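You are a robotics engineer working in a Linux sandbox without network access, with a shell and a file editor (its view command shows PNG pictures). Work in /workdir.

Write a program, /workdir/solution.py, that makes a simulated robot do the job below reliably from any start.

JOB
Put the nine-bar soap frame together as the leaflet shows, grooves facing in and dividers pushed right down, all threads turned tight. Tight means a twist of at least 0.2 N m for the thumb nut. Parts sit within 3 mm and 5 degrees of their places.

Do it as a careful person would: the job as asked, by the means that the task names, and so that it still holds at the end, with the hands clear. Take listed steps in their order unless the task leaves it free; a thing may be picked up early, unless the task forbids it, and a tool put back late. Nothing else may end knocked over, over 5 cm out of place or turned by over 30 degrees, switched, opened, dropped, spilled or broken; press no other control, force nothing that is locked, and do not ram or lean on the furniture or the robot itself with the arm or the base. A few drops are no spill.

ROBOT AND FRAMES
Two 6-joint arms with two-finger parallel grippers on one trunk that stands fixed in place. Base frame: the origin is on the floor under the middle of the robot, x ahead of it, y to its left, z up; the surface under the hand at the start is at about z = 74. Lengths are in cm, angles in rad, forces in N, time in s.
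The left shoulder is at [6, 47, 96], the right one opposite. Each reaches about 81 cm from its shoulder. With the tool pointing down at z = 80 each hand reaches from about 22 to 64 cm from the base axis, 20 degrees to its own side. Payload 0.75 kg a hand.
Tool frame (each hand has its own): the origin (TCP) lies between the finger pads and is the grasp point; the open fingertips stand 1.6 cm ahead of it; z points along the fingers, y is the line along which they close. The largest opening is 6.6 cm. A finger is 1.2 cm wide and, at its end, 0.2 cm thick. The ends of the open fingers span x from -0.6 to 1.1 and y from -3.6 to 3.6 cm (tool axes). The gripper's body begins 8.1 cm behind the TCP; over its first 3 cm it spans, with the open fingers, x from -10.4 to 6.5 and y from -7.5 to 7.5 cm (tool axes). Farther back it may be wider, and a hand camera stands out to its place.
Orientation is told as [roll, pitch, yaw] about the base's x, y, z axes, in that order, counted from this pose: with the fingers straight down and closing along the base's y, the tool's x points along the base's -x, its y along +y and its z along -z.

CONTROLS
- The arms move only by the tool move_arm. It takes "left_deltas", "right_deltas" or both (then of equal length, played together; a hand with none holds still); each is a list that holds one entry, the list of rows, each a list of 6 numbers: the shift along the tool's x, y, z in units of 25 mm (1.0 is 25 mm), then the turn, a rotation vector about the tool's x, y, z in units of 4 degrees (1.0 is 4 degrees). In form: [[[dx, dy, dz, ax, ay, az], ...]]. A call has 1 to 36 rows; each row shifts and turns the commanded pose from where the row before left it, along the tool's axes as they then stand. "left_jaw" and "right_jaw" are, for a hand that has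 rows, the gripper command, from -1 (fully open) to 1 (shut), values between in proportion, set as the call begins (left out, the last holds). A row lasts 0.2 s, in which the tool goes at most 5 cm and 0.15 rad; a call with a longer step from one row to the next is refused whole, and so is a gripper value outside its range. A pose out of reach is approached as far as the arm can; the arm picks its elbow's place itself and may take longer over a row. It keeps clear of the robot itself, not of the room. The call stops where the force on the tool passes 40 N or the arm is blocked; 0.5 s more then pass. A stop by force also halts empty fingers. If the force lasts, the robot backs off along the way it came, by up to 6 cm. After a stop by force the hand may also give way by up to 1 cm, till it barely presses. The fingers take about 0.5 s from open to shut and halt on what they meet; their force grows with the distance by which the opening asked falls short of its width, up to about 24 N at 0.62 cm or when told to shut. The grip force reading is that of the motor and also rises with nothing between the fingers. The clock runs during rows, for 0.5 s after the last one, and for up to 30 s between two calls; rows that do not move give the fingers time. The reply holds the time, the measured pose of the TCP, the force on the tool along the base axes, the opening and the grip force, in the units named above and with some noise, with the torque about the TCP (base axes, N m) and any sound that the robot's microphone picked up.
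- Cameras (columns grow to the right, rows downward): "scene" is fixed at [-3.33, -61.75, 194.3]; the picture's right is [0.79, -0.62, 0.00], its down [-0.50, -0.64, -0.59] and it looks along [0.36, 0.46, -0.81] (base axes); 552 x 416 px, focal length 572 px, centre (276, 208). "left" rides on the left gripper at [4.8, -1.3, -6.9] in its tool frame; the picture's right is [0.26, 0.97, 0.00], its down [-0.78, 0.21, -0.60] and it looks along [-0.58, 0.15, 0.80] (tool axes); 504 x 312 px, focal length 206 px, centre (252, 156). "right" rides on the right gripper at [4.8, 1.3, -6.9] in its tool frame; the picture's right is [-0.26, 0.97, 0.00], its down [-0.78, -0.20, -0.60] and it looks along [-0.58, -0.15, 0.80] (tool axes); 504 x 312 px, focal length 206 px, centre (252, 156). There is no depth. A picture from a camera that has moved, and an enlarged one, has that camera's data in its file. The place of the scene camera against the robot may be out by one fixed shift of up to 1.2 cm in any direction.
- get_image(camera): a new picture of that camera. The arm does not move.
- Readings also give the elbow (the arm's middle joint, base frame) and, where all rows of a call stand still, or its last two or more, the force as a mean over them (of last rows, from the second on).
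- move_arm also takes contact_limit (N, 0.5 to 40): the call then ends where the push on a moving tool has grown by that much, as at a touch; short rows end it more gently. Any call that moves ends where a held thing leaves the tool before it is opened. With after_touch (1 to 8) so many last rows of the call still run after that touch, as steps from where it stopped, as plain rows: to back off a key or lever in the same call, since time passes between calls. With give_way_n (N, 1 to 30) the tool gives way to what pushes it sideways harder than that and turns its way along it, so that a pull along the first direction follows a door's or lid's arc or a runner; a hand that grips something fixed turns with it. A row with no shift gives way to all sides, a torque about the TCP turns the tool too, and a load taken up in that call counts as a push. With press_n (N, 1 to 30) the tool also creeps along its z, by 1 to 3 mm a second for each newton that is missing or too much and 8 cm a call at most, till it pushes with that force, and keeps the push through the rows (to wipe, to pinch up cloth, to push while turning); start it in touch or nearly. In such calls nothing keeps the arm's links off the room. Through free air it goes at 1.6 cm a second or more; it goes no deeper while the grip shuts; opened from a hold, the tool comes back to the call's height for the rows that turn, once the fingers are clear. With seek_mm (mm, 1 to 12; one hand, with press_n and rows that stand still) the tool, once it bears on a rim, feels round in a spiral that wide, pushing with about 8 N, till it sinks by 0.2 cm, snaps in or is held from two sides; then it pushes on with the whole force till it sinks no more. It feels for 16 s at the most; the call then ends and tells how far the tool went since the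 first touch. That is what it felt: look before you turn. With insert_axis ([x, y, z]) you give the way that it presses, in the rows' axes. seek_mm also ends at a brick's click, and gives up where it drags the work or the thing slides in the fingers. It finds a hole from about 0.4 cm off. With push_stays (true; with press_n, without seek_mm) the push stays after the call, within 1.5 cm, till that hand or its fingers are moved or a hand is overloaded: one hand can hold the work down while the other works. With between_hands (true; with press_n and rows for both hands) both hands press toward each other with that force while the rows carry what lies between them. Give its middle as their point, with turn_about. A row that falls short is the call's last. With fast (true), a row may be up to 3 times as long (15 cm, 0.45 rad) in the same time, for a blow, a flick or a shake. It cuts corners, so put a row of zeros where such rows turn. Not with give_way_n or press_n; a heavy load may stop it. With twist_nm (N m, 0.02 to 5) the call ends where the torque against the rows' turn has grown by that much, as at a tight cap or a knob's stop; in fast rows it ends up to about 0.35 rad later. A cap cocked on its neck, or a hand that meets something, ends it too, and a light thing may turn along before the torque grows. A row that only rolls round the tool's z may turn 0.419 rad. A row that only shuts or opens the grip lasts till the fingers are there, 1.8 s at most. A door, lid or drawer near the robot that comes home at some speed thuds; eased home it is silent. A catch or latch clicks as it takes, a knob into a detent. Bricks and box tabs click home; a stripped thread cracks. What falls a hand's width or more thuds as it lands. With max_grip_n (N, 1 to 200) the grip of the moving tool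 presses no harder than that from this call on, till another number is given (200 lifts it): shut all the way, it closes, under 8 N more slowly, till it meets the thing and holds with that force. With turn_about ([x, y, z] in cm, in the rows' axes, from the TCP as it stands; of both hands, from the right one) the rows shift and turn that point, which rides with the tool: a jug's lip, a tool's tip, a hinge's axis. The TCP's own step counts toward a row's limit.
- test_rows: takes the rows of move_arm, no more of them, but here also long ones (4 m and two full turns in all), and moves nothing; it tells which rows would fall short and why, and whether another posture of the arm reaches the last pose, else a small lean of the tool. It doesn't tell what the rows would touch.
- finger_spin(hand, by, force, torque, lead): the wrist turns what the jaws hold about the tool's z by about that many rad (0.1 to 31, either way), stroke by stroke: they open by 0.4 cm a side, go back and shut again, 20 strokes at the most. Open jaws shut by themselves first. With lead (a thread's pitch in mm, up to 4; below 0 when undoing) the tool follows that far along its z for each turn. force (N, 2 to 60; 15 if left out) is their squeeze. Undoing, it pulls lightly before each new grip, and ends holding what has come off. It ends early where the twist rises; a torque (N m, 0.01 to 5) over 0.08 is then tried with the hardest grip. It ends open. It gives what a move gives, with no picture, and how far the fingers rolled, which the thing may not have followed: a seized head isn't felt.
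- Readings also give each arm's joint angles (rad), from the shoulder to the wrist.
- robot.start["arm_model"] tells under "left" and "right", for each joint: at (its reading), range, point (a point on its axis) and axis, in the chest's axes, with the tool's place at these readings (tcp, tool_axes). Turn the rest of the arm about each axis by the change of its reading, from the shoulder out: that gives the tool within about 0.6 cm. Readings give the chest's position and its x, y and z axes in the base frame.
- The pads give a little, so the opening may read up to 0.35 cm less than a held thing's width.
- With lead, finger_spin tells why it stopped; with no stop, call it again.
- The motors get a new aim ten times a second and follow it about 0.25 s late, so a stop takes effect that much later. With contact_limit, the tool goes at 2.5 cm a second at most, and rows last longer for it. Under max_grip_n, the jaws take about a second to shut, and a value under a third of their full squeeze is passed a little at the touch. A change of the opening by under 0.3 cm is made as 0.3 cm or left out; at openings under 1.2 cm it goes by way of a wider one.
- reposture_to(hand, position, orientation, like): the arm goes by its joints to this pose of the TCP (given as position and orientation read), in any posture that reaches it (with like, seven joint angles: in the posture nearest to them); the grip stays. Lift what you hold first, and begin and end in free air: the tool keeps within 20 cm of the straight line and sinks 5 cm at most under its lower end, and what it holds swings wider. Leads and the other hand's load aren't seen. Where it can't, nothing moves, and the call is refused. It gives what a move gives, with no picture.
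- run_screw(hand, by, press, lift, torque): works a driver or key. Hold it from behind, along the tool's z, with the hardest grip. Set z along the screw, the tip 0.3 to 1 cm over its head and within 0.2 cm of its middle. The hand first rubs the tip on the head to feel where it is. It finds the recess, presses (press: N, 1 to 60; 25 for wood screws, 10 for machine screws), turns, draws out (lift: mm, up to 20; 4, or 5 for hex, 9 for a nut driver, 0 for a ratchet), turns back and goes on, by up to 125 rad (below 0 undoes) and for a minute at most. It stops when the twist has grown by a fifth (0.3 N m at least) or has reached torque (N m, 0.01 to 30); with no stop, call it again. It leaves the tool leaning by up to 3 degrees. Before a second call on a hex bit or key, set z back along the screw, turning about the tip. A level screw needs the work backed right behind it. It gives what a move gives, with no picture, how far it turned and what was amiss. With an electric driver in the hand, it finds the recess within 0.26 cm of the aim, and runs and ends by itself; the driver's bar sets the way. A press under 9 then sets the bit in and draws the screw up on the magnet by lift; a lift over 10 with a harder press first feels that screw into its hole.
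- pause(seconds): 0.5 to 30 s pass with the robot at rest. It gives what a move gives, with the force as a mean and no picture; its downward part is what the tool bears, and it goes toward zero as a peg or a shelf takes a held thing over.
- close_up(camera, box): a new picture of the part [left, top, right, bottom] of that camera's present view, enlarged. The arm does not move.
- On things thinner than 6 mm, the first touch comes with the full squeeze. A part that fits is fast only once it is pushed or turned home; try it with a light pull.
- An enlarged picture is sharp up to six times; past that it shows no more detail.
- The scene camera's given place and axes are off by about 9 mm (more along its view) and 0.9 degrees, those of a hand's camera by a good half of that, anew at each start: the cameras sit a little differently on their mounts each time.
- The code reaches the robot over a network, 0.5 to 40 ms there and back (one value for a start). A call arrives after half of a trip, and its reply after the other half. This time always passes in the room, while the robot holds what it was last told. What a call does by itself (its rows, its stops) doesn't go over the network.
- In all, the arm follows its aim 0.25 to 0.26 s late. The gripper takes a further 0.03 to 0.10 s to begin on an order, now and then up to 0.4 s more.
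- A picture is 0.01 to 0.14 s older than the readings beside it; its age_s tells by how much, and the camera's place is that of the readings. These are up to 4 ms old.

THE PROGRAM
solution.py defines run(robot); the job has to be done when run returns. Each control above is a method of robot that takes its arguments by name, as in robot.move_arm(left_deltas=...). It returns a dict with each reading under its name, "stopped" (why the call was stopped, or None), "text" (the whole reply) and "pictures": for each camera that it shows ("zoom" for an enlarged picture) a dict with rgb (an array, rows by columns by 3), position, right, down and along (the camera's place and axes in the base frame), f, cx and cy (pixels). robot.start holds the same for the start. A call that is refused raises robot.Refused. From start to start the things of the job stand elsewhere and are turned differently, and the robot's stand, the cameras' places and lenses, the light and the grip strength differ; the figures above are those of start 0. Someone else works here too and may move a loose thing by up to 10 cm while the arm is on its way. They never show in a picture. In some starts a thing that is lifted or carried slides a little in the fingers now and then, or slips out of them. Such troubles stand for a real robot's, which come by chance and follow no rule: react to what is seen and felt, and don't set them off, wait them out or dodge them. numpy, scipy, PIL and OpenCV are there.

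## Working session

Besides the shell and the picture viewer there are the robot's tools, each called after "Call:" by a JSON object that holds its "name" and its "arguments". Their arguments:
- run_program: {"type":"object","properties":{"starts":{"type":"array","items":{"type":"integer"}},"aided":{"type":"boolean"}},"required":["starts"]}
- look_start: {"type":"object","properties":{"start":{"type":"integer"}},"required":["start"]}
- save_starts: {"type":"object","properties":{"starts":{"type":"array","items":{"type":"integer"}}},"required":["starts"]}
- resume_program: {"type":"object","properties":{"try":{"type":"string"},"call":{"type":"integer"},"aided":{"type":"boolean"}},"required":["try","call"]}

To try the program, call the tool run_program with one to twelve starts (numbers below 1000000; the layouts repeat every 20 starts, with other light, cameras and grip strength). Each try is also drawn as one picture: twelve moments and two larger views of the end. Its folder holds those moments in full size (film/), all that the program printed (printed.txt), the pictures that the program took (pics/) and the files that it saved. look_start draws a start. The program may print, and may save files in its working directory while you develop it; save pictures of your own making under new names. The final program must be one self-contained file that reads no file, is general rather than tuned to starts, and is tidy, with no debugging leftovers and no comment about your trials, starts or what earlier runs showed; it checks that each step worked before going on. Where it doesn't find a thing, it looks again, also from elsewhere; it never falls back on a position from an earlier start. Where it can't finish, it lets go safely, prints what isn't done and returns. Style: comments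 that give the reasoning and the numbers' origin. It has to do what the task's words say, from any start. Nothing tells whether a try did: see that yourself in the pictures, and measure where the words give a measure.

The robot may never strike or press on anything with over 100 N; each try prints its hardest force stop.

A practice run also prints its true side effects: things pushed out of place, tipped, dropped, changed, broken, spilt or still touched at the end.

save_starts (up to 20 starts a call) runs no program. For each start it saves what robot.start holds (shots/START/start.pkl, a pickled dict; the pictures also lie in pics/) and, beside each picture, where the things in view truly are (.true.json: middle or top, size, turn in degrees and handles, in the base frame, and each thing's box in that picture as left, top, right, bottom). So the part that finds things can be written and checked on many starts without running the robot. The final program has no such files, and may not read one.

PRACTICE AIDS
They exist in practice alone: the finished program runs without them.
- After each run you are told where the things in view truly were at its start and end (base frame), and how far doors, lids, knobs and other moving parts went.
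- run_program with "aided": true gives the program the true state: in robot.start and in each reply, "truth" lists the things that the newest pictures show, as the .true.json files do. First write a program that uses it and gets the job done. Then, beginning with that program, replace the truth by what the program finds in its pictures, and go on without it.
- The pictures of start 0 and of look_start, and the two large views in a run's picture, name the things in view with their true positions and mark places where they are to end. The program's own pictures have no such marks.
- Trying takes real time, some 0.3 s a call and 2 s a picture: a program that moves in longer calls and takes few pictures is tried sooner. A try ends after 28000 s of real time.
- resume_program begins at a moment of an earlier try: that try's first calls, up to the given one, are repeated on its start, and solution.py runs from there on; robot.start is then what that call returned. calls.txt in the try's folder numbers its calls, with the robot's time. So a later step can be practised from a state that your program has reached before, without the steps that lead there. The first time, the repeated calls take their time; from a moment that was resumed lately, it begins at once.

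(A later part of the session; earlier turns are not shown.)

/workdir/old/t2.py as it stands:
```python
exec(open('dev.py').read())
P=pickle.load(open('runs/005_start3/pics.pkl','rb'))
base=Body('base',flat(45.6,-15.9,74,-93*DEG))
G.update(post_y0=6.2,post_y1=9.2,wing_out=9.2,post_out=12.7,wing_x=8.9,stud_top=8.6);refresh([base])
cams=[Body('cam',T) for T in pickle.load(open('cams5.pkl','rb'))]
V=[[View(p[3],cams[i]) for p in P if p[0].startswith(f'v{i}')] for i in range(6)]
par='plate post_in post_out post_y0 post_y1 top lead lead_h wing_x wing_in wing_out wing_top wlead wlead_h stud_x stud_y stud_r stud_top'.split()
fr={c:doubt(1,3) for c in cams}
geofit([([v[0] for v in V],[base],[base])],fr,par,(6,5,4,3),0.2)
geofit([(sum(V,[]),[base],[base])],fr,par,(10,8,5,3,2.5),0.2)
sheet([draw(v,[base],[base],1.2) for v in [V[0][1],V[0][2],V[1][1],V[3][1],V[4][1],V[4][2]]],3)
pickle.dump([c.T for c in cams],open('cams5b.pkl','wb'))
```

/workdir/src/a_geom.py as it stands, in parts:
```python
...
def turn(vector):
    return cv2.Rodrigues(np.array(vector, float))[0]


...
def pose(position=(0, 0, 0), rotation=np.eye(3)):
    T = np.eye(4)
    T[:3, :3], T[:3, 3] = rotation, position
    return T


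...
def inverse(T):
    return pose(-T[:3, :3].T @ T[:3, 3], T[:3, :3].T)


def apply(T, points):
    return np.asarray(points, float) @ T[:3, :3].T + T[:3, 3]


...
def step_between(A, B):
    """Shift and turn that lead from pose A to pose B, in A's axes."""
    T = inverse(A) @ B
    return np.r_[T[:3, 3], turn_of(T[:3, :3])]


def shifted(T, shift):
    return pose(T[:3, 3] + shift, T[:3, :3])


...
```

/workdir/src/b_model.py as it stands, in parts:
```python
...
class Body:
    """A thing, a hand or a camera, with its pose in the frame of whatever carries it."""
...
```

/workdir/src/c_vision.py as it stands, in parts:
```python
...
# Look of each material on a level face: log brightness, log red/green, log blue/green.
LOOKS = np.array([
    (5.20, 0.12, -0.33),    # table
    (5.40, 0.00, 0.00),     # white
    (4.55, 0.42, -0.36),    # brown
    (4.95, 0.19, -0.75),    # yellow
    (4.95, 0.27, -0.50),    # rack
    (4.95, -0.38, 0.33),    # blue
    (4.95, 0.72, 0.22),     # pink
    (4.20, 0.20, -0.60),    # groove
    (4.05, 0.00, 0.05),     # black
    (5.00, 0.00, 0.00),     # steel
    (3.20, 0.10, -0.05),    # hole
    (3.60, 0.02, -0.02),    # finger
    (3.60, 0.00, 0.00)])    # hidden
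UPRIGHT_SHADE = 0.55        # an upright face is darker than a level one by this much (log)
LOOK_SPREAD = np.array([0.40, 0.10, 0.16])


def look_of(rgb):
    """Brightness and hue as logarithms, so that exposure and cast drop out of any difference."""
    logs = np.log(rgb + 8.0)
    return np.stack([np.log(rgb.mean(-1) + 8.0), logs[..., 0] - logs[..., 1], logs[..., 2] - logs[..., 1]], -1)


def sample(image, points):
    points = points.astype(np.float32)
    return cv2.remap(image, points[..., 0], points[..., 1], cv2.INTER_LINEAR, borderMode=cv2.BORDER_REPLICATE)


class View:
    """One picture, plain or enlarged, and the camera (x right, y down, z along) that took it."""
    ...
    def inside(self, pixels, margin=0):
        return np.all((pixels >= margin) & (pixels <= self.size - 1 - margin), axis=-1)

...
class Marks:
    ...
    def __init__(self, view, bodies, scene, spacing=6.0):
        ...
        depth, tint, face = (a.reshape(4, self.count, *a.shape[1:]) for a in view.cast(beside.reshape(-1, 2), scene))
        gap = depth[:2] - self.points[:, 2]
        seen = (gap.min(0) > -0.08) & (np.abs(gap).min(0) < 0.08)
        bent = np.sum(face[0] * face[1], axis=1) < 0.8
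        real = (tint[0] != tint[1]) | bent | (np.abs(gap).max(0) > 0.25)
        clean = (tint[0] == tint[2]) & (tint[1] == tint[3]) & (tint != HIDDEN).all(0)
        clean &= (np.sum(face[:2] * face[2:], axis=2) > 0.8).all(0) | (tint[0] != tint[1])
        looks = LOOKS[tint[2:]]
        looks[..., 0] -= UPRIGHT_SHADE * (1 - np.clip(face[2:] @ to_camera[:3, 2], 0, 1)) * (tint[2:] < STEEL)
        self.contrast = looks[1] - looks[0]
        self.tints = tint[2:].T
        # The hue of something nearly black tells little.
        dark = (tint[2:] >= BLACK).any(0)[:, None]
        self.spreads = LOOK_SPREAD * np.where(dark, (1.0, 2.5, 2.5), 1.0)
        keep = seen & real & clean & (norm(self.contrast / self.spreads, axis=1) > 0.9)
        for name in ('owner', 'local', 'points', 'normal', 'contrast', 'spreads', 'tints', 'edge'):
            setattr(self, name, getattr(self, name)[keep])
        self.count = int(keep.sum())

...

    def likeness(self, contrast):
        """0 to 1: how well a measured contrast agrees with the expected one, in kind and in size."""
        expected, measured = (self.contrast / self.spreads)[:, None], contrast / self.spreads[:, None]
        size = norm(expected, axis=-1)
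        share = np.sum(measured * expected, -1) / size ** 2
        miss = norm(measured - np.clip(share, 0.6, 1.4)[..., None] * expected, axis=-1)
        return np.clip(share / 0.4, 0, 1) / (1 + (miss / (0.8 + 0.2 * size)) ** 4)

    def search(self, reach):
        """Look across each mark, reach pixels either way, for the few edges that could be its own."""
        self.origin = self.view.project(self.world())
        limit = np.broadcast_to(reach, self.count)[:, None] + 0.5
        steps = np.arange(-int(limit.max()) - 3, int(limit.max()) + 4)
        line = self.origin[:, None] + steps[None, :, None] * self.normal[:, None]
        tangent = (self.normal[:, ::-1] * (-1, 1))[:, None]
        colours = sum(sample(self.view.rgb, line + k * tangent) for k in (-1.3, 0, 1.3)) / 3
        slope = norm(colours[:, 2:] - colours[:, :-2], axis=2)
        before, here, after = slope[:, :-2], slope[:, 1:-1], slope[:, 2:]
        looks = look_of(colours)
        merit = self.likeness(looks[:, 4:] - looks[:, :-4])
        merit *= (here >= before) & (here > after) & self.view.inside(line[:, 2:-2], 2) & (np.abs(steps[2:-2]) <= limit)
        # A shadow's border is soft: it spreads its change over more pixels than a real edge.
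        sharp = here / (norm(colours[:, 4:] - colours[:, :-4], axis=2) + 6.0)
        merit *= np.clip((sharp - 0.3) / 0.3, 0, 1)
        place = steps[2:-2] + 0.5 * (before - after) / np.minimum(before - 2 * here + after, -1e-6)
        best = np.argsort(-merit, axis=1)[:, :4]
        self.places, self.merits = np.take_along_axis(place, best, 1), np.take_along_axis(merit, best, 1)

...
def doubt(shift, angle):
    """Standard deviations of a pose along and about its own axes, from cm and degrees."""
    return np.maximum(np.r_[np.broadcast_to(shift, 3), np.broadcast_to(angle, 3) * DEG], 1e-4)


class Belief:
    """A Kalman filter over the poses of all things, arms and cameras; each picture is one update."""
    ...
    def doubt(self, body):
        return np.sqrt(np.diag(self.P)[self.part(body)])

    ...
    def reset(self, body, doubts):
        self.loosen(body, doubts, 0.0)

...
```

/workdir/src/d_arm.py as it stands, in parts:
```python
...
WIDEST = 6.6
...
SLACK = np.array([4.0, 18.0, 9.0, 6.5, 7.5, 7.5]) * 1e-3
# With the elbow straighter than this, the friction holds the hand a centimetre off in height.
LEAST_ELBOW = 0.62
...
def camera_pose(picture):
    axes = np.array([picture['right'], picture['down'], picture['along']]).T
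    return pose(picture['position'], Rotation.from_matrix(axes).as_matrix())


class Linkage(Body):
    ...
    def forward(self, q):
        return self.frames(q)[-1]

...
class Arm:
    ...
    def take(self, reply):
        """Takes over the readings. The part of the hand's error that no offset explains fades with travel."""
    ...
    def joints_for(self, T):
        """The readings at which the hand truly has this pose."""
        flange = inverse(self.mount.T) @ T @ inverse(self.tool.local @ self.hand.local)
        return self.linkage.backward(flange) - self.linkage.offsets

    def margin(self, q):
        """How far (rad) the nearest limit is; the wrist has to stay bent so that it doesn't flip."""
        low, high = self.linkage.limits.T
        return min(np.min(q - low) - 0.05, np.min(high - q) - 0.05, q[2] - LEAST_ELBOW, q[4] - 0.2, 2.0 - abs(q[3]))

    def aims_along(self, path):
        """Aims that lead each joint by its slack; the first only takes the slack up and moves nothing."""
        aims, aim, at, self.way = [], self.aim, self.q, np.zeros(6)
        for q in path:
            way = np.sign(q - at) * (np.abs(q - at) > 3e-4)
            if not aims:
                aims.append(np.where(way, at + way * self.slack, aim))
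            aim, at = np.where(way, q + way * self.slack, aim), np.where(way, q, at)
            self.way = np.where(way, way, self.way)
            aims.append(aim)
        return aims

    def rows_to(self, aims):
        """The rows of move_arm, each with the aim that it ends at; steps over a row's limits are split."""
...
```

```bash
cd /workdir && python3 - <<'E'
s=open('src/c_vision.py').read()
s=s.replace('''        colours = sum(sample(self.view.rgb, line + k * tangent) for k in (-1.3, 0, 1.3)) / 3
        slope = norm(colours[:, 2:] - colours[:, :-2], axis=2)
''','''        colours = sum(sample(self.view.rgb, line + k * tangent) for k in (-1.3, 0, 1.3)) / 3
        # The lens blurs the light itself, so an edge lies midway only with the gamma taken out.
        light = 255 * (colours / 255) ** GAMMA
        slope = norm(light[:, 2:] - light[:, :-2], axis=2)
''').replace("sharp = here / (norm(colours[:, 4:] - colours[:, :-4], axis=2) + 6.0)","sharp = here / (norm(light[:, 4:] - light[:, :-4], axis=2) + 2.0)").replace("LOOK_SPREAD =","GAMMA = 2.0\nLOOK_SPREAD =")
open('src/c_vision.py','w').write(s)
E
for g in 1.5 2.2; do sed "s/^rows=\[\]/rows=[];GAMMA=$g/" t2.py > t3_$g.py; (python3 t3_$g.py | tail -9 > o_$g.txt) & done; wait; cat o_1.5.txt o_2.2.txt; rm t3_* o_*.txt
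```

```text
10 0 1023 bias toward bright px -0.12 sd 0.34 f 205.9
10 1 1294 bias toward bright px -0.14 sd 0.32 f 205.9
13 0 977 bias toward bright px -0.12 sd 0.35 f 205.9
13 1 861 bias toward bright px -0.06 sd 0.32 f 205.9
6 0 530 bias toward bright px -0.0 sd 0.39 f 617.6
6 1 1267 bias toward bright px -0.01 sd 0.33 f 617.6
1 0 111 bias toward bright px -0.03 sd 0.33 f 205.9
1 1 35 bias toward bright px -0.0 sd 0.24 f 205.9
2 1 54 bias toward bright px 0.12 sd 0.52 f 205.9
10 0 1018 bias toward bright px -0.02 sd 0.35 f 205.9
10 1 1194 bias toward bright px -0.04 sd 0.28 f 205.9
13 0 969 bias toward bright px -0.03 sd 0.29 f 205.9
13 1 921 bias toward bright px 0.01 sd 0.25 f 205.9
6 0 539 bias toward bright px 0.07 sd 0.41 f 617.6
6 1 1252 bias toward bright px 0.09 sd 0.33 f 617.6
1 0 110 bias toward bright px 0.04 sd 0.29 f 205.9
1 1 29 bias toward bright px -0.06 sd 0.2 f 205.9
2 1 55 bias toward bright px 0.21 sd 0.52 f 205.9
```

```bash
cd /workdir && python3 t2.py >/dev/null && cat > t3.py <<'E'
exec(open('dev.py').read())
D=np.load(sys.argv[1] if len(sys.argv)>1 else 'contrasts.npy');names='TABLE WHITE BROWN YELLOW RACK BLUE PINK GROOVE BLACK STEEL HOLE FINGER'.split()
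t=D[:,2:4].astype(int);up=D[:,4:6]>.6;c=D[:,6:9]
code=t*2+(~up);sw=code[:,0]>code[:,1];c=np.where(sw[:,None],-c,c);code=np.sort(code,1);ex=np.where(sw[:,None],-D[:,13:16],D[:,13:16])
for a,b in sorted({tuple(x) for x in code}):
    o=(code==(a,b)).all(1)
    if o.sum()>60:
        q=np.percentile(c[o],(16,50,84),0)
        print(f"{names[a//2]+'^|'[a%2]:8}->{names[b//2]+'^|'[b%2]:8}{o.sum():5} hit {np.mean(D[o,10]>.12):.2f}",np.round(q[1],2),'sd',np.round((q[2]-q[0])/2,2),'model',np.round(np.median(ex[o],0),2))
E
python3 t3.py
```

```text
TABLE^  ->WHITE^    560 hit 0.96 [ 0.26 -0.08  0.18] sd [0.13 0.02 0.02] model [ 0.2  -0.12  0.33]
TABLE^  ->WHITE|    149 hit 0.48 [-0.01 -0.04  0.11] sd [0.36 0.04 0.07] model [-0.35 -0.12  0.33]
TABLE^  ->BROWN^    874 hit 0.94 [-0.55  0.18 -0.11] sd [0.19 0.04 0.06] model [-0.65  0.3  -0.03]
TABLE^  ->BROWN|    434 hit 1.00 [-0.78  0.17 -0.14] sd [0.33 0.06 0.06] model [-1.2   0.3  -0.03]
TABLE^  ->YELLOW^  1640 hit 0.92 [-0.22  0.07 -0.29] sd [0.12 0.03 0.05] model [-0.25  0.07 -0.42]
TABLE^  ->YELLOW|   257 hit 0.91 [-0.73  0.11 -0.34] sd [0.34 0.06 0.15] model [-0.8   0.07 -0.42]
TABLE^  ->RACK^    3533 hit 0.88 [-0.08  0.07 -0.1 ] sd [0.14 0.02 0.04] model [-0.25  0.15 -0.17]
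TABLE^  ->RACK|     665 hit 0.90 [-0.42  0.11 -0.17] sd [0.26 0.02 0.03] model [-0.8   0.15 -0.17]
TABLE^  ->BLUE^     143 hit 0.96 [-0.35 -0.24  0.35] sd [0.12 0.1  0.08] model [-0.25 -0.5   0.66]
TABLE^  ->PINK^     119 hit 0.93 [-0.2   0.49  0.29] sd [0.16 0.13 0.11] model [-0.25  0.6   0.55]
TABLE^  ->PINK|      64 hit 0.83 [-0.47  0.41  0.1 ] sd [0.25 0.23 0.11] model [-0.8   0.6   0.55]
TABLE^  ->BLACK^    352 hit 1.00 [-0.92 -0.09  0.21] sd [0.29 0.03 0.04] model [-1.15 -0.12  0.38]
TABLE^  ->BLACK|    172 hit 0.92 [-0.85  0.01 -0.  ] sd [0.32 0.03 0.07] model [-1.7  -0.12  0.38]
TABLE^  ->STEEL|    105 hit 0.71 [-0.04 -0.06  0.09] sd [0.21 0.03 0.07] model [-0.2  -0.12  0.33]
WHITE^  ->WHITE|   1714 hit 0.97 [-0.48  0.06 -0.12] sd [0.19 0.04 0.06] model [-0.55  0.    0.  ]
WHITE^  ->BROWN^    325 hit 0.98 [-0.82  0.28 -0.27] sd [0.1  0.04 0.06] model [-0.85  0.42 -0.36]
WHITE^  ->BROWN|   1217 hit 0.97 [-1.09  0.22 -0.21] sd [0.33 0.08 0.1 ] model [-1.4   0.42 -0.36]
WHITE^  ->STEEL^     90 hit 0.81 [-0.41  0.    0.  ] sd [0.34 0.02 0.02] model [-0.4  0.   0. ]
WHITE^  ->STEEL|    142 hit 0.96 [-0.77 -0.01 -0.  ] sd [0.33 0.02 0.03] model [-0.4  0.   0. ]
BROWN^  ->BROWN|   1782 hit 0.78 [-0.5   0.03 -0.12] sd [0.27 0.07 0.09] model [-0.55  0.    0.  ]
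BROWN^  ->RACK^    1106 hit 0.84 [ 0.1  -0.08 -0.01] sd [0.16 0.03 0.03] model [ 0.4  -0.15 -0.14]
BROWN^  ->STEEL|    264 hit 0.88 [ 0.24 -0.25  0.26] sd [0.38 0.05 0.06] model [ 0.45 -0.42  0.36]
BROWN^  ->HOLE^     645 hit 0.59 [-1.17  0.15 -0.22] sd [0.57 0.1  0.15] model [-1.35 -0.32  0.31]
BROWN|  ->RACK^    1098 hit 0.38 [ 0.1  -0.09  0.07] sd [0.37 0.04 0.06] model [ 0.95 -0.15 -0.14]
YELLOW^ ->YELLOW|  3743 hit 0.47 [-0.8  0.1 -0.2] sd [0.33 0.05 0.19] model [-0.55  0.    0.  ]
YELLOW^ ->RACK^    1536 hit 0.82 [-0.29  0.03  0.15] sd [0.29 0.03 0.06] model [0.   0.08 0.25]
YELLOW^ ->RACK|      72 hit 0.40 [-0.92  0.11 -0.05] sd [0.29 0.05 0.13] model [-0.55  0.08  0.25]
YELLOW^ ->GROOVE^   190 hit 0.32 [-0.92  0.07 -0.18] sd [0.39 0.05 0.21] model [-0.75  0.01  0.15]
YELLOW| ->RACK^    2851 hit 0.57 [ 0.41 -0.06  0.2 ] sd [0.38 0.05 0.14] model [0.55 0.08 0.25]
YELLOW| ->BLUE^     145 hit 1.00 [ 1.22 -0.53  0.59] sd [0.17 0.06 0.05] model [ 0.55 -0.57  1.08]
YELLOW| ->PINK^     108 hit 0.52 [1.36 0.05 0.82] sd [0.14 0.06 0.11] model [0.55 0.53 0.97]
YELLOW| ->GROOVE^   719 hit 0.18 [-0.69  0.04 -0.18] sd [0.39 0.05 0.22] model [-0.2   0.01  0.15]
YELLOW| ->GROOVE|  4027 hit 0.47 [-0.48  0.02 -0.06] sd [0.29 0.06 0.16] model [-0.75  0.01  0.15]
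RACK^   ->RACK|    3458 hit 0.66 [-0.51  0.07 -0.12] sd [0.3  0.06 0.1 ] model [-0.55  0.    0.  ]
RACK^   ->BLUE^    1528 hit 0.98 [ 0.33 -0.47  0.48] sd [0.24 0.08 0.07] model [-0.   -0.65  0.83]
RACK^   ->BLUE|    2023 hit 0.57 [-0.31 -0.15  0.26] sd [0.33 0.14 0.15] model [-0.55 -0.65  0.83]
RACK^   ->PINK^    1278 hit 0.98 [0.37 0.37 0.46] sd [0.3  0.07 0.06] model [-0.    0.45  0.72]
RACK^   ->PINK|    1922 hit 0.76 [-0.29  0.35  0.12] sd [0.33 0.14 0.12] model [-0.55  0.45  0.72]
RACK^   ->GROOVE|    73 hit 0.21 [-0.15  0.01 -0.03] sd [0.22 0.03 0.08] model [-1.3  -0.07 -0.1 ]
RACK^   ->BLACK^    392 hit 1.00 [-0.55 -0.18  0.32] sd [0.2  0.03 0.04] model [-0.9  -0.27  0.55]
RACK^   ->BLACK|    301 hit 0.67 [-0.52 -0.01  0.02] sd [0.48 0.06 0.11] model [-1.45 -0.27  0.55]
RACK|   ->BLUE^     100 hit 0.99 [ 0.8  -0.51  0.48] sd [0.26 0.07 0.09] model [ 0.55 -0.65  0.83]
BLUE^   ->BLUE|    1755 hit 0.47 [-0.62  0.15 -0.08] sd [0.27 0.18 0.13] model [-0.55  0.    0.  ]
PINK^   ->PINK|    1452 hit 0.22 [-0.59  0.16 -0.14] sd [0.24 0.18 0.15] model [-0.55  0.    0.  ]
GROOVE^ ->GROOVE|   116 hit 0.25 [-0.08  0.03  0.06] sd [0.15 0.03 0.09] model [-0.55  0.    0.  ]
BLACK^  ->BLACK|    339 hit 0.73 [-0.42  0.17 -0.26] sd [0.39 0.05 0.06] model [-0.55  0.    0.  ]
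BLACK^  ->HOLE^     790 hit 0.96 [-1.17  0.05 -0.05] sd [0.62 0.13 0.17] model [-0.85  0.1  -0.1 ]
```

```bash
cd /workdir && python3 - <<'E'
s=open('src/c_vision.py').read()
a=s.index('LOOKS = np.array');b=s.index('def look_of')
s=s[:a]+'''LOOKS = np.array([
    (5.20, 0.08, -0.18),    # table
    (5.45, 0.00, 0.00),     # white
    (4.65, 0.27, -0.28),    # brown
    (5.00, 0.15, -0.47),    # yellow
    (4.90, 0.16, -0.29),    # rack
    (5.00, -0.27, 0.19),    # blue
    (5.05, 0.55, 0.14),     # pink
    (4.30, 0.19, -0.55),    # groove
    (4.30, -0.02, 0.03),    # black
    (4.90, 0.00, 0.00),     # steel
    (3.40, 0.20, -0.20),    # hole
    (3.70, 0.02, -0.02),    # finger
    (3.70, 0.00, 0.00)])    # hidden
UPRIGHT_SHADE = np.array([-0.55, 0.06, -0.12])      # an upright face is darker, and tinged by the table
LOOK_SPREAD = np.array([0.35, 0.06, 0.08])
GAMMA = 2.0


'''+s[b:]
s=s.replace("looks[..., 0] -= UPRIGHT_SHADE * (1 - np.clip(face[2:] @ to_camera[:3, 2], 0, 1)) * (tint[2:] < STEEL)",
"looks += UPRIGHT_SHADE * ((1 - np.clip(face[2:] @ to_camera[:3, 2], 0, 1)) * (tint[2:] < STEEL))[..., None]")
s=s.replace('''        dark = (tint[2:] >= BLACK).any(0)[:, None]
        self.spreads = LOOK_SPREAD * np.where(dark, (1.0, 2.5, 2.5), 1.0)
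''','''        dark = np.clip(np.exp(4.9 - looks[..., :1].min(0)), 1.0, 3.5)
        self.spreads = LOOK_SPREAD * dark ** (0.2, 1.0, 1.0)
''')
a=s.index('    def likeness');b=s.index('    def search')
s=s[:a]+'''    def likeness(self, contrast):
        """0 to 1: how well a measured contrast agrees with the expected one, in kind and in size."""
        expected, measured = (self.contrast / self.spreads)[:, None], contrast / self.spreads[:, None]
        share = np.sum(measured * expected, -1) / np.sum(expected ** 2, -1)
        # Shade may deepen a step in brightness, and blur may wash out half of a step in hue.
        light = np.maximum(np.abs(measured[..., 0] - 1.3 * expected[..., 0]) - 0.6 * np.abs(expected[..., 0]), 0)
        hue, own = measured[..., 1:], expected[..., 1:]
        depth = np.clip(np.sum(hue * own, -1) / (np.sum(own ** 2, -1) + 1e-6), 0.5, 1.4)
        miss = light ** 2 + np.sum((hue - depth[..., None] * own) ** 2, -1) / (1 + 0.03 * np.sum(own ** 2, -1))
        return np.clip(share / 0.4, 0, 1) / (1 + (miss / 3.0) ** 2)

'''+s[b:]
open('src/c_vision.py','w').write(s)
E
python3 t2.py | tail -9; python3 t3.py | cut -c1-33 | paste - - -
cat > src/e_cell.py <<'E'


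# ---------------------------------------------------------------------------------------------
# The robot at its table: moving and looking
# ---------------------------------------------------------------------------------------------

class Trouble(Exception):
    """A step didn't work out; the text says what was seen or felt."""


def eased(count):
    """Shares of a way that start and end slowly, so that nothing swings."""
    return (1 - np.cos(np.linspace(0, np.pi, count + 1)[1:])) / 2


class Cell:
    def __init__(self, robot):
        self.robot, self.belief = robot, Belief()
        self.arms = [Arm(name, robot.start, self.belief) for name in ('left', 'right')]
        self.scene_camera = Body('camera', camera_pose(robot.start['pictures']['scene']))
        self.belief.reset(self.scene_camera, doubt((0.8, 0.8, 1.2), 0.8))
        self.cameras = {arm.camera: arm.name for arm in self.arms} | {self.scene_camera: 'scene'}
        self.lenses = {camera: View(robot.start['pictures'][name], camera) for camera, name in self.cameras.items()}
        self.things = []

    def other(self, arm):
        return self.arms[arm is self.arms[0]]

    @property
    def scene(self):
        return self.things + self.arms[0].bodies + self.arms[1].bodies

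    def call(self, control, **arguments):
        reply = getattr(self.robot, control)(**arguments)
        if 'left_joint angles' in reply:
            for arm in self.arms:
                arm.take(reply)
        return reply

    def play(self, aims, widths=(), rest=1, **options):
        """Runs one or both arms through their aims. Gives the reason if the robot stopped on the way."""
        rows = {arm: arm.rows_to(own) for arm, own in aims.items()}
        count = max(map(len, rows.values())) + rest
        for arm, own in rows.items():
            own += [([0.0] * 6, own[-1][1] if own else arm.aim)] * (count - len(own))
        for first in range(0, count, 36):
            arguments = {arm.name + '_deltas': [[row for row, _ in own[first:first + 36]]] for arm, own in rows.items()}
            for arm, width in dict(widths).items():
                arguments[arm.name + '_jaw'] = float(np.clip(1 - 2 * width / WIDEST, -1, 1))
            stopped = self.call('move_arm', **arguments, **options)['stopped']
            for arm, own in rows.items():
                arm.aim = arm.q if stopped else own[first:first + 36][-1][1]
            if stopped:
                return stopped
        return None

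    def follow(self, paths, widths=(), **options):
        """Leads arms along paths of joint angles through free air."""
        before = {arm: arm.q for arm in paths}
        stopped = self.play({arm: arm.aims_along(path) for arm, path in paths.items()}, widths, **options)
        if stopped:
            raise Trouble(f'the arm was stopped: {stopped}')
        for arm in paths:
            arm.moved_from(before[arm])

    def swing(self, goals, widths=()):
        """Moves by the joints, some 3 cm or 0.1 rad a row."""
        count = 1
        for arm, q in goals.items():
            step = step_between(arm.linkage.forward(arm.q), arm.linkage.forward(q))
            count = max(count, int(max(norm(step[:3]) / 2.7, np.abs(q - arm.q).max() / 0.085, norm(step[3:]) / 0.085)) + 1)
        self.follow({arm: arm.q + np.outer(eased(count), q - arm.q) for arm, q in goals.items()}, widths)

    def line(self, arm, T, pace=1.5, widths=()):
        """Moves the hand straight to a pose, by pace cm a row."""
        self.follow({arm: arm.path_to(T, pace)}, widths)

    def settle(self, arm, T, within=0.04):
        """Corrects till the hand is at a pose, to so many cm sideways; height and turn matter less."""
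        for _ in range(6):
            miss = step_between(shifted(np.eye(4), arm.hand.at), pose(T[:3, 3], T[:3, :3] @ arm.hand.T[:3, :3].T))
            if norm(miss[:2]) < within and abs(miss[2]) < 3 * within and norm(miss[3:]) < 0.1 * within:
                break
            q = arm.joints_for(T)
            # A joint that is nearly right is left alone, since turning it back costs its whole slack.
            self.follow({arm: [np.where(np.abs(q - arm.q) > FINE * within, q, arm.q)]})

    def grip(self, arm, width, **options):
        self.play({arm: []}, {arm: width}, rest=4, **options)

    def picture(self, camera, points=None):
        """A picture, enlarged to the points if any are given; None where they are out of view."""
        if points is None:
            name = self.cameras[camera]
            return View(self.call('get_image', camera=name)['pictures'][name], camera)
        lens = self.lenses[camera]
        in_camera = apply(inverse(camera.T), points)
        pixels = lens.pixels(in_camera[in_camera[:, 2] > 2.0])
        if not lens.inside(pixels).any():
            return None
        low, high = np.maximum(pixels.min(0) - 4, 0), np.minimum(pixels.max(0) + 4, lens.size)
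        half = lens.size * np.clip(np.max((high - low) / lens.size), 1 / 6, 1) / 2
        middle = np.clip((low + high) / 2, half, lens.size - half)
        reply = self.call('close_up', camera=self.cameras[camera], box=np.r_[middle - half, middle + half].tolist())
        return View(reply['pictures']['zoom'], camera)
E
python3 - <<'E'
s=open('/workdir/src/d_arm.py').read()
s=s.replace('''    def aims_along(self''','''    def path_to(self, T, pace):
        start = self.hand.T
        shift, turning = T[:3, 3] - start[:3, 3], step_between(start, T)[3:]
        count = int(max(norm(shift) / pace, norm(turning) / 0.07)) + 1
        return [self.joints_for(pose(start[:3, 3] + share * shift, start[:3, :3] @ turn(share * turning)))
                for share in eased(count)]

    def moved_from(self, before):
        """After a free move, a joint that has turned trails its aim by just its slack: that tells the aim."""
        lag = np.clip(self.aim - self.q, -self.slack, self.slack)
        self.aim = self.q + np.where((self.q - before) * self.way > 5e-4, self.way * self.slack, lag)

    def aims_along(self''')
s=s.replace("# With the elbow straighter","# Joint angle per cm of the hand's place: the longer a joint's lever, the finer it has to be set.\nFINE = np.array([0.01, 0.025, 0.02, 0.025, 0.025, 0.05])\n# With the elbow straighter")
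open('/workdir/src/d_arm.py','w').write(s)
E
cat > exp.py <<'E'

import pickle
def tool(x,y,z,yaw=0,pitch=0,roll=0):
    return pose((x,y,z),turn(Z*yaw)@turn(Y*pitch)@turn(X*roll)@np.diag([-1.,1,-1]))
def run(robot):
    c=Cell(robot);rng=np.random.default_rng(0);log=[]
    play=c.play
    def spy(aims,*a,**k):
        b={arm:(arm.q.copy(),arm.aim.copy()) for arm in aims}
        r=play(aims,*a,**k)
        for arm in aims:log.append((tag,arm.name,*b[arm],arm.aim.copy(),arm.q.copy(),arm.way.copy(),goal.copy()))
        return r
    c.play=spy
    for it in range(10):
        arm=c.arms[it%2]
        while True:
            T=tool(rng.uniform(28,48),arm.side*rng.uniform(12,35),92,rng.uniform(-1.6,1.6),rng.uniform(-.2,.2),rng.uniform(-.2,.2))
            if arm.margin(arm.joints_for(shifted(T,-6*Z)))>0 and arm.margin(arm.joints_for(T))>0:break
        tag='swing';goal=arm.joints_for(T);c.swing({arm:goal});e=[T[:3,3]-arm.hand.at]
        for j in range(5):
            T=shifted(T,(0,0,-5) if j==0 else rng.normal(size=3)*(.2,.2,.1)-(0,0,.3))
            if j:T[:3,:3]=turn(rng.normal(size=3)*.006)@T[:3,:3]
            tag='line';goal=arm.joints_for(T);c.line(arm,T);e.append(T[:3,3]-arm.hand.at);n=len(log)
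            tag='settle';c.settle(arm,T);e.append(T[:3,3]-arm.hand.at)
            print(it,j,'elbow %.2f'%arm.q[2],np.round(e[-2]*10,1),len(log)-n,np.round(e[-1]*10,1))
    q=c.arms[0].q;c.call('pause',seconds=5);print((c.arms[0].q-q)*1e3)
    pickle.dump(log,open('log.pkl','wb'))
E
cat > build.sh <<'E'
#!/bin/sh
# build.sh [extra files]: src modules plus the given files -> solution.py
cat src/[a-y]_*.py "$@" > solution.py && python3 -m py_compile solution.py
E
chmod +x build.sh; ./build.sh exp.py
```

```text
10 1 2178 bias toward bright px -0.06 sd 0.4 f 205.9
13 0 1917 bias toward bright px -0.04 sd 0.32 f 205.9
13 1 1894 bias toward bright px -0.02 sd 0.32 f 205.9
6 0 1153 bias toward bright px 0.05 sd 0.35 f 617.6
6 1 2081 bias toward bright px 0.02 sd 0.39 f 617.6
1 0 113 bias toward bright px 0.02 sd 0.32 f 205.9
1 1 211 bias toward bright px -0.02 sd 0.21 f 205.9
2 0 10 bias toward bright px 0.12 sd 0.64 f 205.9
2 1 140 bias toward bright px 0.13 sd 0.7 f 205.9
TABLE^  ->WHITE^    544 hit 0.98 	TABLE^  ->WHITE|    104 hit 0.83 	TABLE^  ->BROWN^    746 hit 0.99 
TABLE^  ->BROWN|    432 hit 1.00 	TABLE^  ->YELLOW^  1709 hit 0.98 	TABLE^  ->YELLOW|   249 hit 1.00 
TABLE^  ->RACK^    3532 hit 0.97 	TABLE^  ->RACK|     542 hit 0.96 	TABLE^  ->BLUE^     144 hit 0.99 
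TABLE^  ->PINK^     120 hit 0.97 	TABLE^  ->PINK|      64 hit 0.97 	TABLE^  ->BLACK^    365 hit 1.00 
TABLE^  ->BLACK|    174 hit 0.93 	TABLE^  ->STEEL|    101 hit 0.84 	WHITE^  ->WHITE|   1702 hit 1.00 
WHITE^  ->BROWN^    311 hit 1.00 	WHITE^  ->BROWN|   1194 hit 0.99 	WHITE^  ->STEEL^     77 hit 0.88 
WHITE^  ->STEEL|    144 hit 0.93 	BROWN^  ->BROWN|   1881 hit 0.88 	BROWN^  ->RACK^    1238 hit 0.89 
BROWN^  ->STEEL|    254 hit 0.96 	BROWN^  ->HOLE^     652 hit 0.94 	BROWN|  ->RACK^    1096 hit 0.51 
YELLOW^ ->YELLOW|  3937 hit 0.90 	YELLOW^ ->RACK^    1441 hit 0.96 	YELLOW^ ->RACK|      71 hit 0.86 
YELLOW^ ->GROOVE^   188 hit 0.88 	YELLOW| ->RACK^    2907 hit 0.87 	YELLOW| ->BLUE^     145 hit 1.00 
YELLOW| ->PINK^     108 hit 0.98 	YELLOW| ->GROOVE^   359 hit 0.63 	YELLOW| ->GROOVE|  4055 hit 0.88 
RACK^   ->RACK|    3418 hit 0.91 	RACK^   ->BLUE^    1499 hit 0.97 	RACK^   ->BLUE|    2176 hit 0.93 
RACK^   ->PINK^    1280 hit 0.98 	RACK^   ->PINK|    1937 hit 0.93 	RACK^   ->GROOVE|    75 hit 0.48 
RACK^   ->BLACK^    394 hit 1.00 	RACK^   ->BLACK|    300 hit 0.84 	RACK|   ->BLUE^     102 hit 1.00 
BLUE^   ->BLUE|    1875 hit 0.79 	BLUE|   ->BLUE|     104 hit 0.62 	PINK^   ->PINK|    1447 hit 0.76 
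GROOVE^ ->GROOVE|   117 hit 0.26 	BLACK^  ->BLACK|    340 hit 0.81 	BLACK^  ->HOLE^     790 hit 0.99 
```

Call:
{"name": "run_program", "arguments": {"starts": [2]}}

```text
start 2: the program ran to its end; ended at 449 s after 360 calls; force stops 0; side effects: none; picture: runs/011_start2/film.png
truly, at the start (base frame, cm): frame base middle [49.9, -1.2, 78.4], turned -84.0 degrees; frame side middle [54.6, 29.7, 77.1], turned -88.0 degrees; frame side middle [59.0, 29.9, 77.1], turned -88.0 degrees; frame end middle [53.8, -27.5, 77.1], turned -90.0 degrees; frame end middle [58.2, -27.5, 77.1], turned -90.0 degrees; long divider middle [47.0, 29.4, 76.9], turned -88.0 degrees; long divider middle [50.6, 29.5, 76.9], turned -88.0 degrees; cross divider middle [46.2, -27.5, 76.9], turned -90.0 degrees; cross divider middle [49.8, -27.5, 76.9], turned -90.0 degrees; clamp bar middle [42.8, 29.2, 76.2], turned -88.0 degrees; clamp bar middle [38.8, 29.1, 76.2], turned -88.0 degrees; thumb nut middle [43.1, -44.2, 74.8], turned -24.0 degrees; thumb nut middle [39.7, -25.1, 75.6], turned 90.0 degrees; thumb nut middle [39.7, -29.9, 75.6], turned 90.0 degrees; thumb nut middle [32.1, -14.2, 74.8], turned 106.0 degrees; short parts rack middle [48.2, -27.5, 75.1], turned -90.0 degrees
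truly, at the end (base frame, cm): frame base middle [49.9, -1.2, 78.4], turned -84.0 degrees; frame side middle [54.6, 29.7, 77.1], turned -88.0 degrees; frame side middle [59.0, 29.9, 77.1], turned -88.0 degrees; frame end middle [53.8, -27.5, 77.1], turned -90.0 degrees; frame end middle [58.2, -27.5, 77.1], turned -90.0 degrees; long divider middle [47.0, 29.4, 76.9], turned -88.0 degrees; long divider middle [50.6, 29.5, 76.9], turned -88.0 degrees; cross divider middle [46.2, -27.5, 76.9], turned -90.0 degrees; cross divider middle [49.8, -27.5, 76.9], turned -90.0 degrees; clamp bar middle [42.8, 29.2, 76.2], turned -88.0 degrees; clamp bar middle [38.8, 29.1, 76.2], turned -88.0 degrees; thumb nut middle [43.1, -44.2, 74.8], turned -24.0 degrees; thumb nut middle [39.7, -25.1, 75.6], turned 90.0 degrees; thumb nut middle [39.7, -29.9, 75.6], turned 90.0 degrees; thumb nut middle [32.1, -14.2, 74.8], turned 106.0 degrees; short parts rack middle [48.2, -27.5, 75.1], turned -90.0 degrees
0.4  2.5] 6 [-1.7  2.6 -1.8]
0 1 elbow 1.82 [ 1.8 -1.7  2.1] 6 [0.  0.4 0.1]
0 2 elbow 1.82 [0.9 0.1 1.4] 6 [-2.1  1.6 -1.8]
0 3 elbow 1.82 [ 1.7 -3.4  1.9] 6 [ 1.5 -0.2 -1.3]
0 4 elbow 1.83 [-1.6 -1.   0.7] 6 [-5.5 -0.5 -2.6]
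1 0 elbow 1.98 [ 0.6 -3.   0.1] 6 [3.8 0.5 1.9]
1 1 elbow 1.97 [-3.3 -0.1 -1.7] 6 [-3.4  1.9  0.4]
1 2 elbow 1.98 [ 2.  -1.6  0.6] 6 [ 0.8 -0.   0.4]
1 3 elbow 1.95 [ 0.   0.9 -0.4] 6 [-3.2 -1.8 -0.4]
1 4 elbow 1.96 [2.7 0.4 2. ] 4 [0.  0.1 0.4]
2 0 elbow 1.87 [-2.4 -0.1  2.3] 6 [ 0.8 -1.8  1.2]
2 1 elbow 1.87 [-0.7  0.4 -2. ] 6 [ 2.  -2.1  1.2]
2 2 elbow 1.88 [-1.8  2.4 -0.9] 6 [ 1.5 -1.2  1. ]
2 3 elbow 1.87 [0.  2.3 0.3] 6 [-1.2  2.6 -1.7]
2 4 elbow 1.88 [-0.5  0.   0.7] 6 [-2.7  1.9 -2. ]
3 0 elbow 1.83 [ 1.4 -0.3  0.5] 6 [5.6 1.1 3.2]
3 1 elbow 1.82 [-5.9  0.5 -3. ] 6 [-1.4  2.6 -2.5]
3 2 elbow 1.86 [ 0.5 -0.3  2.5] 6 [3.6 0.8 0.6]
3 3 elbow 1.85 [-1.3  1.8  0.1] 6 [-5.6  2.9 -0. ]
3 4 elbow 1.87 [ 5.8 -3.2  1. ] 6 [ 3.  -2.4  1. ]
4 0 elbow 1.21 [3.5 2.9 1.5] 6 [ 0.3  5.1 -5.1]
4 1 elbow 1.23 [-1.  -0.4  1.6] 6 [-0.6 -1.6 -1.9]
4 2 elbow 1.22 [ 2.1  4.7 -2.2] 6 [-2.8  4.6 -3.6]
4 3 elbow 1.21 [ 1.  -3.   1.4] 6 [-0.8 -3.6 -1.1]
4 4 elbow 1.20 [1.6 3.6 0.7] 6 [-3.4  2.7 -1.2]
5 0 elbow 1.93 [-0.  -0.9  2.6] 6 [-1.8 -4.5 -1.9]
5 1 elbow 1.95 [1.5 3.5 0.8] 6 [ 3.4  5.  -0.2]
5 2 elbow 1.94 [-2.8 -2.1 -0.6] 6 [0.4 1.1 1.4]
5 3 elbow 1.95 [ 0.  -0.2 -0.6] 6 [3.  0.9 0.9]
5 4 elbow 1.92 [-0.8 -0.4 -1.7] 6 [ 0.6  1.4 -1.5]
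6 0 elbow 1.70 [ 1.2  1.7 -1.3] 6 [-3.1  2.5 -1. ]
6 1 elbow 1.70 [ 5.2 -1.2  2.5] 6 [-0.5 -1.7 -1.4]
6 2 elbow 1.70 [0.5 2.8 0.5] 6 [0.5 1.8 0.4]
6 3 elbow 1.71 [-0.1 -1.7 -1. ] 6 [ 1.8 -3.3  2. ]
6 4 elbow 1.71 [-1.3  4.2 -0.1] 6 [-3.   4.6 -2.2]
7 0 elbow 0.88 [-0.2  0.8  6.3] 6 [ 0.6 -0.5  2.5]
7 1 elbow 0.91 [-0.1  2.4  2.1] 6 [-0.  -0.5  4.5]
7 2 elbow 0.92 [2.5 2.8 2.9] 6 [-1.3  1.2  3.2]
7 3 elbow 0.89 [ 0.3  0.2 -1.3] 6 [ 0.3  0.1 -0.7]
7 4 elbow 0.89 [ 0.2 -2.8 -1. ] 6 [ 3.4 -0.9  3.2]
8 0 elbow 1.38 [-1.4  1.4  0.2] 6 [ 1.7 -1.3  0.3]
8 1 elbow 1.39 [ 0.6  1.9 -1.3] 6 [ 0.9  0.4 -0.6]
8 2 elbow 1.40 [-1.5 -1.9  2.2] 6 [-2.1  2.  -2. ]
8 3 elbow 1.38 [ 0.6 -1.5  0.2] 6 [ 0.7 -0.5 -1.5]
8 4 elbow 1.40 [-0.4 -0.8  2.2] 6 [-2.3  0.9 -0. ]
9 0 elbow 1.97 [-0.5 -0.2  1.7] 6 [-1.5  1.7  0.6]
9 1 elbow 1.98 [ 1.  -1.3  1.3] 6 [-1.8 -2.5 -0.2]
9 2 elbow 1.96 [0.2 1.8 0.2] 6 [-1.8  2.4  0. ]
9 3 elbow 1.98 [1.8 0.  0.9] 6 [ 0.6 -0.4  0.7]
9 4 elbow 1.99 [ 1.7 -0.9  0.3] 6 [ 2.3 -2.1  3. ]
[ 0. -2.  0.  0.  0.  0.]
```

```bash
cd /workdir && cat > t1.py <<'E'
exec(open('dev.py').read())
L=pickle.load(open('runs/011_start2/log.pkl','rb'))
np.set_printoptions(precision=1,formatter={'float':lambda x:'%6.1f'%x})
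cum={}
for k,(tag,h,q0,a0,a1,q1,way,goal) in enumerate(L):
    if 37<k<62 or 150<k<165:print(tag[:4],h[0],'want',(goal-q0)*1e3,'daim',(a1-a0)*1e3,'dq',(q1-q0)*1e3)
E
python3 t1.py; head -c 1500 runs/011_start2/calls.txt
```

```text
sett r want [  -6.9   -4.8    7.4   -1.6   -6.6   -6.3] daim [ -14.9  -40.8    7.4   -1.6   -6.6  -21.3] dq [ -11.0   -5.0    7.0   -5.0  -10.0   -3.0]
sett r want [   4.1    0.2    0.4    3.4    3.4   -3.3] daim [  12.1    0.0    0.0   16.4   18.4   -3.3] dq [  11.0   -4.0    4.0   14.0   19.0   -5.0]
sett r want [  -6.9    4.2   -3.6  -10.6  -15.6    1.7] daim [ -14.9   36.2  -17.6  -23.6  -30.6    0.0] dq [ -12.0    5.0   -9.0  -18.0  -30.0   -4.0]
sett r want [   5.1   -0.8    5.4    7.4   14.4    5.7] daim [  13.1    0.0   23.4   20.4   29.4   16.7] dq [   7.0    0.0   10.0   21.0   26.0    6.0]
sett r want [  -1.9   -0.8   -4.6  -13.6  -11.6   -0.3] daim [  -9.9    0.0  -22.6  -26.6  -26.6    0.0] dq [  -4.0    0.0  -10.0  -28.0  -17.0   10.0]
sett r want [   2.1   -0.8    5.4   14.4    5.4  -10.3] daim [  10.1    0.0   23.4   27.4   20.4  -15.3] dq [   4.0    0.0   10.0   20.0   14.0  -12.0]
line r want [  -2.5   10.1   -6.7   -1.5  -13.6  -10.1] daim [ -10.5   10.1  -24.7  -14.5  -28.6  -10.1] dq [  -6.0    6.0   -5.0   -4.0  -30.0  -11.0]
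sett r want [   3.5    4.1   -1.7    2.5   16.4    0.9] daim [  11.5    4.1   -1.7   15.5   31.4    0.0] dq [   7.0    3.0   -2.0   12.0   26.0   -3.0]
sett r want [  -3.5    1.1    0.3   -9.5   -9.6    3.9] daim [ -11.5    1.1    0.0  -22.5  -24.6   15.9] dq [  -7.0    7.0   -5.0  -22.0  -14.0   12.0]
sett r want [   3.5   -5.9    5.3   12.5    4.4   -8.1] daim [  11.5  -41.9   18.3   25.5   19.4  -23.1] dq [   7.0  -14.0   14.0   21.0    4.0  -17.0]
sett r want [  -3.5    8.1   -8.7   -8.5    0.4    8.9] daim [ -11.5   44.1  -26.7  -21.5    0.0   23.9] dq [  -7.0   12.0  -19.0  -11.0    5.0   14.0]
sett r want [   3.5   -3.9   10.3    2.5   -4.6   -5.1] daim [  11.5  -39.9   28.3   15.5  -14.6  -20.1] dq [   9.0   -7.0   14.0   11.0   -5.0  -13.0]
sett r want [  -5.5    3.1   -3.7   -8.5    0.4    7.9] daim [ -13.5   39.1  -21.7  -21.5    0.0   22.9] dq [ -10.0    7.0   -7.0  -20.0   -5.0   18.0]
line r want [  12.7   -2.9    8.5   15.6   -1.4   -2.0] daim [  20.7  -38.9   26.5   28.6   -6.4  -17.0] dq [  17.0   -5.0   14.0   20.0   -6.0   -5.0]
sett r want [  -4.3    2.1   -5.5   -4.4    4.6    3.0] daim [ -12.3   38.1  -23.5  -17.4   19.6   18.0] dq [ -10.0    4.0  -12.0   -4.0   14.0    3.0]
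sett r want [   5.7   -1.9    6.5   -0.4   -9.4    0.0] daim [  13.7  -37.9   24.5    0.0  -24.4    0.0] dq [  12.0   -4.0   12.0  -10.0  -14.0   10.0]
sett r want [  -6.3    2.1   -5.5    9.6    4.6  -10.0] daim [ -14.3   38.1  -23.5   12.6   19.6  -15.0] dq [ -11.0    4.0  -11.0   12.0   13.0  -12.0]
sett r want [   4.7   -1.9    5.5   -2.4   -8.4    2.0] daim [  12.7  -37.9   23.5  -15.4  -23.4   17.0] dq [   7.0   -2.0    7.0  -11.0  -14.0    9.0]
sett r want [  -2.3    0.1   -1.5    8.6    5.6   -7.0] daim [ -10.3    0.0  -19.5   21.6   20.6  -22.0] dq [  -3.0    0.0   -5.0   13.0    7.0  -10.0]
sett r want [   0.7    0.1    3.5   -4.4   -1.4    3.0] daim [   8.7    0.0   21.5  -17.4  -16.4   18.0] dq [   5.0   -2.0    9.0  -14.0   -7.0   13.0]
line r want [  -2.8   15.6  -21.2   18.7    5.7   -6.5] daim [ -10.8   49.6  -39.2   31.7   20.7  -21.5] dq [  -9.0   14.0  -21.0   31.0    8.0  -19.0]
sett r want [   6.2    1.6   -0.2  -12.3   -2.3   12.5] daim [  14.2    1.6    0.0  -25.3  -17.3   27.5] dq [   9.0    7.0   -7.0  -19.0   -3.0   19.0]
sett r want [  -2.8   -5.4    6.8    6.7    0.7   -6.5] daim [ -10.8  -41.4   17.8   19.7    0.0  -21.5] dq [  -3.0   -7.0    5.0    7.0   -4.0   -8.0]
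sett r want [   0.2    1.6    1.8   -0.3    4.7    1.5] daim [   0.0   37.6    1.8    0.0   15.7    0.0] dq [  -2.0    0.0    5.0    9.0    7.0   -5.0]
sett l want [  -2.2    2.7  -10.2   -0.3   16.5   -3.5] daim [ -10.2    2.7  -28.2    0.0   31.5  -18.5] dq [  -4.0    3.0  -14.0    2.0   23.0   -9.0]
sett l want [   1.8   -0.3    3.8   -2.3   -6.5    5.5] daim [   9.8    0.0   21.8  -13.3  -21.5   20.5] dq [   7.0    6.0   -2.0  -13.0   -5.0   18.0]
sett l want [  -5.2   -6.3    5.8   10.7   -1.5  -12.5] daim [ -13.2  -36.3    5.8   23.7   -1.5  -27.5] dq [  -8.0    0.0    9.0   20.0   -7.0  -26.0]
sett l want [   2.8   -6.3   -3.2   -9.3    5.5   13.5] daim [  10.8   -6.3  -21.2  -22.3   20.5   28.5] dq [   5.0   -2.0   -6.0  -14.0   16.0   22.0]
sett l want [  -2.2   -4.3    2.8    4.7  -10.5   -8.5] daim [ -10.2   -4.3   20.8   17.7  -25.5  -23.5] dq [  -5.0   -4.0    4.0    8.0  -18.0  -14.0]
sett l want [   2.8   -0.3   -1.2   -3.3    7.5    5.5] daim [  10.8    0.0  -19.2  -16.3   22.5   20.5] dq [   7.0   -1.0   -7.0   -7.0   19.0   13.0]
line l want [  -2.9    7.6    6.6   -1.4  -22.5   -8.7] daim [ -10.9   42.6   24.6   -1.4  -37.5  -23.7] dq [ -11.0    5.0    3.0   -5.0  -24.0  -23.0]
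sett l want [   8.1    2.6    3.6    3.6    1.5   14.3] daim [  16.1    2.6    3.6   16.6   16.5   29.3] dq [  16.0    0.0   11.0    9.0    2.0   30.0]
sett l want [  -7.9    2.6   -7.4   -5.4   -0.5  -15.7] daim [ -15.9    2.6  -25.4  -18.4    0.0  -30.7] dq [ -14.0    3.0  -11.0   -5.0    0.0  -30.0]
sett l want [   6.1   -0.4    3.6   -0.4   -0.5   14.3] daim [  14.1    0.0   21.6    0.0    0.0   29.3] dq [  12.0    2.0    7.0   -7.0    1.0   24.0]
sett l want [  -5.9   -2.4   -3.4    6.6   -1.5   -9.7] daim [ -13.9  -36.4  -21.4   12.6  -15.5  -24.7] dq [ -10.0   -2.0   -5.0   14.0  -14.0  -22.0]
sett l want [   4.1   -0.4    1.6   -7.4   12.5   12.3] daim [  12.1    0.0   19.6  -20.4   27.5   27.3] dq [   8.0    0.0    5.0  -16.0   27.0   24.0]
sett l want [  -3.9   -0.4   -3.4    8.6  -14.5  -11.7] daim [ -11.9    0.0  -21.4   21.6  -29.5  -26.7] dq [ -10.0   -1.0  -14.0   19.0  -23.0  -23.0]
line l want [   9.1   15.8  -10.0   -9.7   21.4   30.9] daim [  17.1   50.8  -10.0  -22.7   36.4   45.9] dq [  17.0   15.0   -5.0  -24.0   26.0   42.0]
1 5.4 s move_arm
2 7.1 s move_arm
3 8.2 s move_arm
4 9.3 s move_arm
5 10.4 s move_arm
6 11.6 s move_arm
7 12.7 s move_arm
8 13.8 s move_arm
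9 14.9 s move_arm
10 16.1 s move_arm
11 17.2 s move_arm
12 18.3 s move_arm
13 19.4 s move_arm
14 20.6 s move_arm
15 21.7 s move_arm
16 22.8 s move_arm
17 23.9 s move_arm
18 25.0 s move_arm
19 26.1 s move_arm
20 27.3 s move_arm
21 28.4 s move_arm
22 29.5 s move_arm
23 30.6 s move_arm
24 31.8 s move_arm
25 32.9 s move_arm
26 34.0 s move_arm
27 35.1 s move_arm
28 36.2 s move_arm
29 37.4 s move_arm
30 38.5 s move_arm
31 39.6 s move_arm
32 40.7 s move_arm
33 41.9 s move_arm
34 43.0 s move_arm
35 44.1 s move_arm
36 45.2 s move_arm
37 47.7 s move_arm
38 49.5 s move_arm
39 50.6 s move_arm
40 51.7 s move_arm
41 52.8 s move_arm
42 54.0 s move_arm
43 55.1 s move_arm
44 56.2 s move_arm
45 57.3 s move_arm
46 58.4 s move_arm
47 59.5 s move_arm
48 60.7 s move_arm
49 61.8 s move_arm
50 62.9 s move_arm
51 64.0 s move_arm
52 65.2 s move_arm
53 66.3 s move_arm
54 67.4 s move_arm
55 68.5 s move_arm
56 69.6 s move_arm
57 70.8 s move_arm
58 71.9 s move_arm
59 73.0 s move_arm
60 74.1 s move_arm
61 75.2 s move_arm
62 76.4 s move_arm
63 77.5 s move_arm
64 78.6 s move_arm
65 79.7 s move_arm
66 80.9 s move_arm
67 82.0 s move_arm
68 83.1 s move_arm
69 84.2 s move_arm
70 85.3 s move_arm
71 89.7 s move_arm
72 91.4 s move_arm
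73 92.5 s move_arm
74 93.7 s move_arm
75 94.8 s move_arm
76 95.9 s move_arm
77 97.0 s move_arm
78 98.1 s move_arm
79 99.2 s move_arm
80 100.4 s m
```

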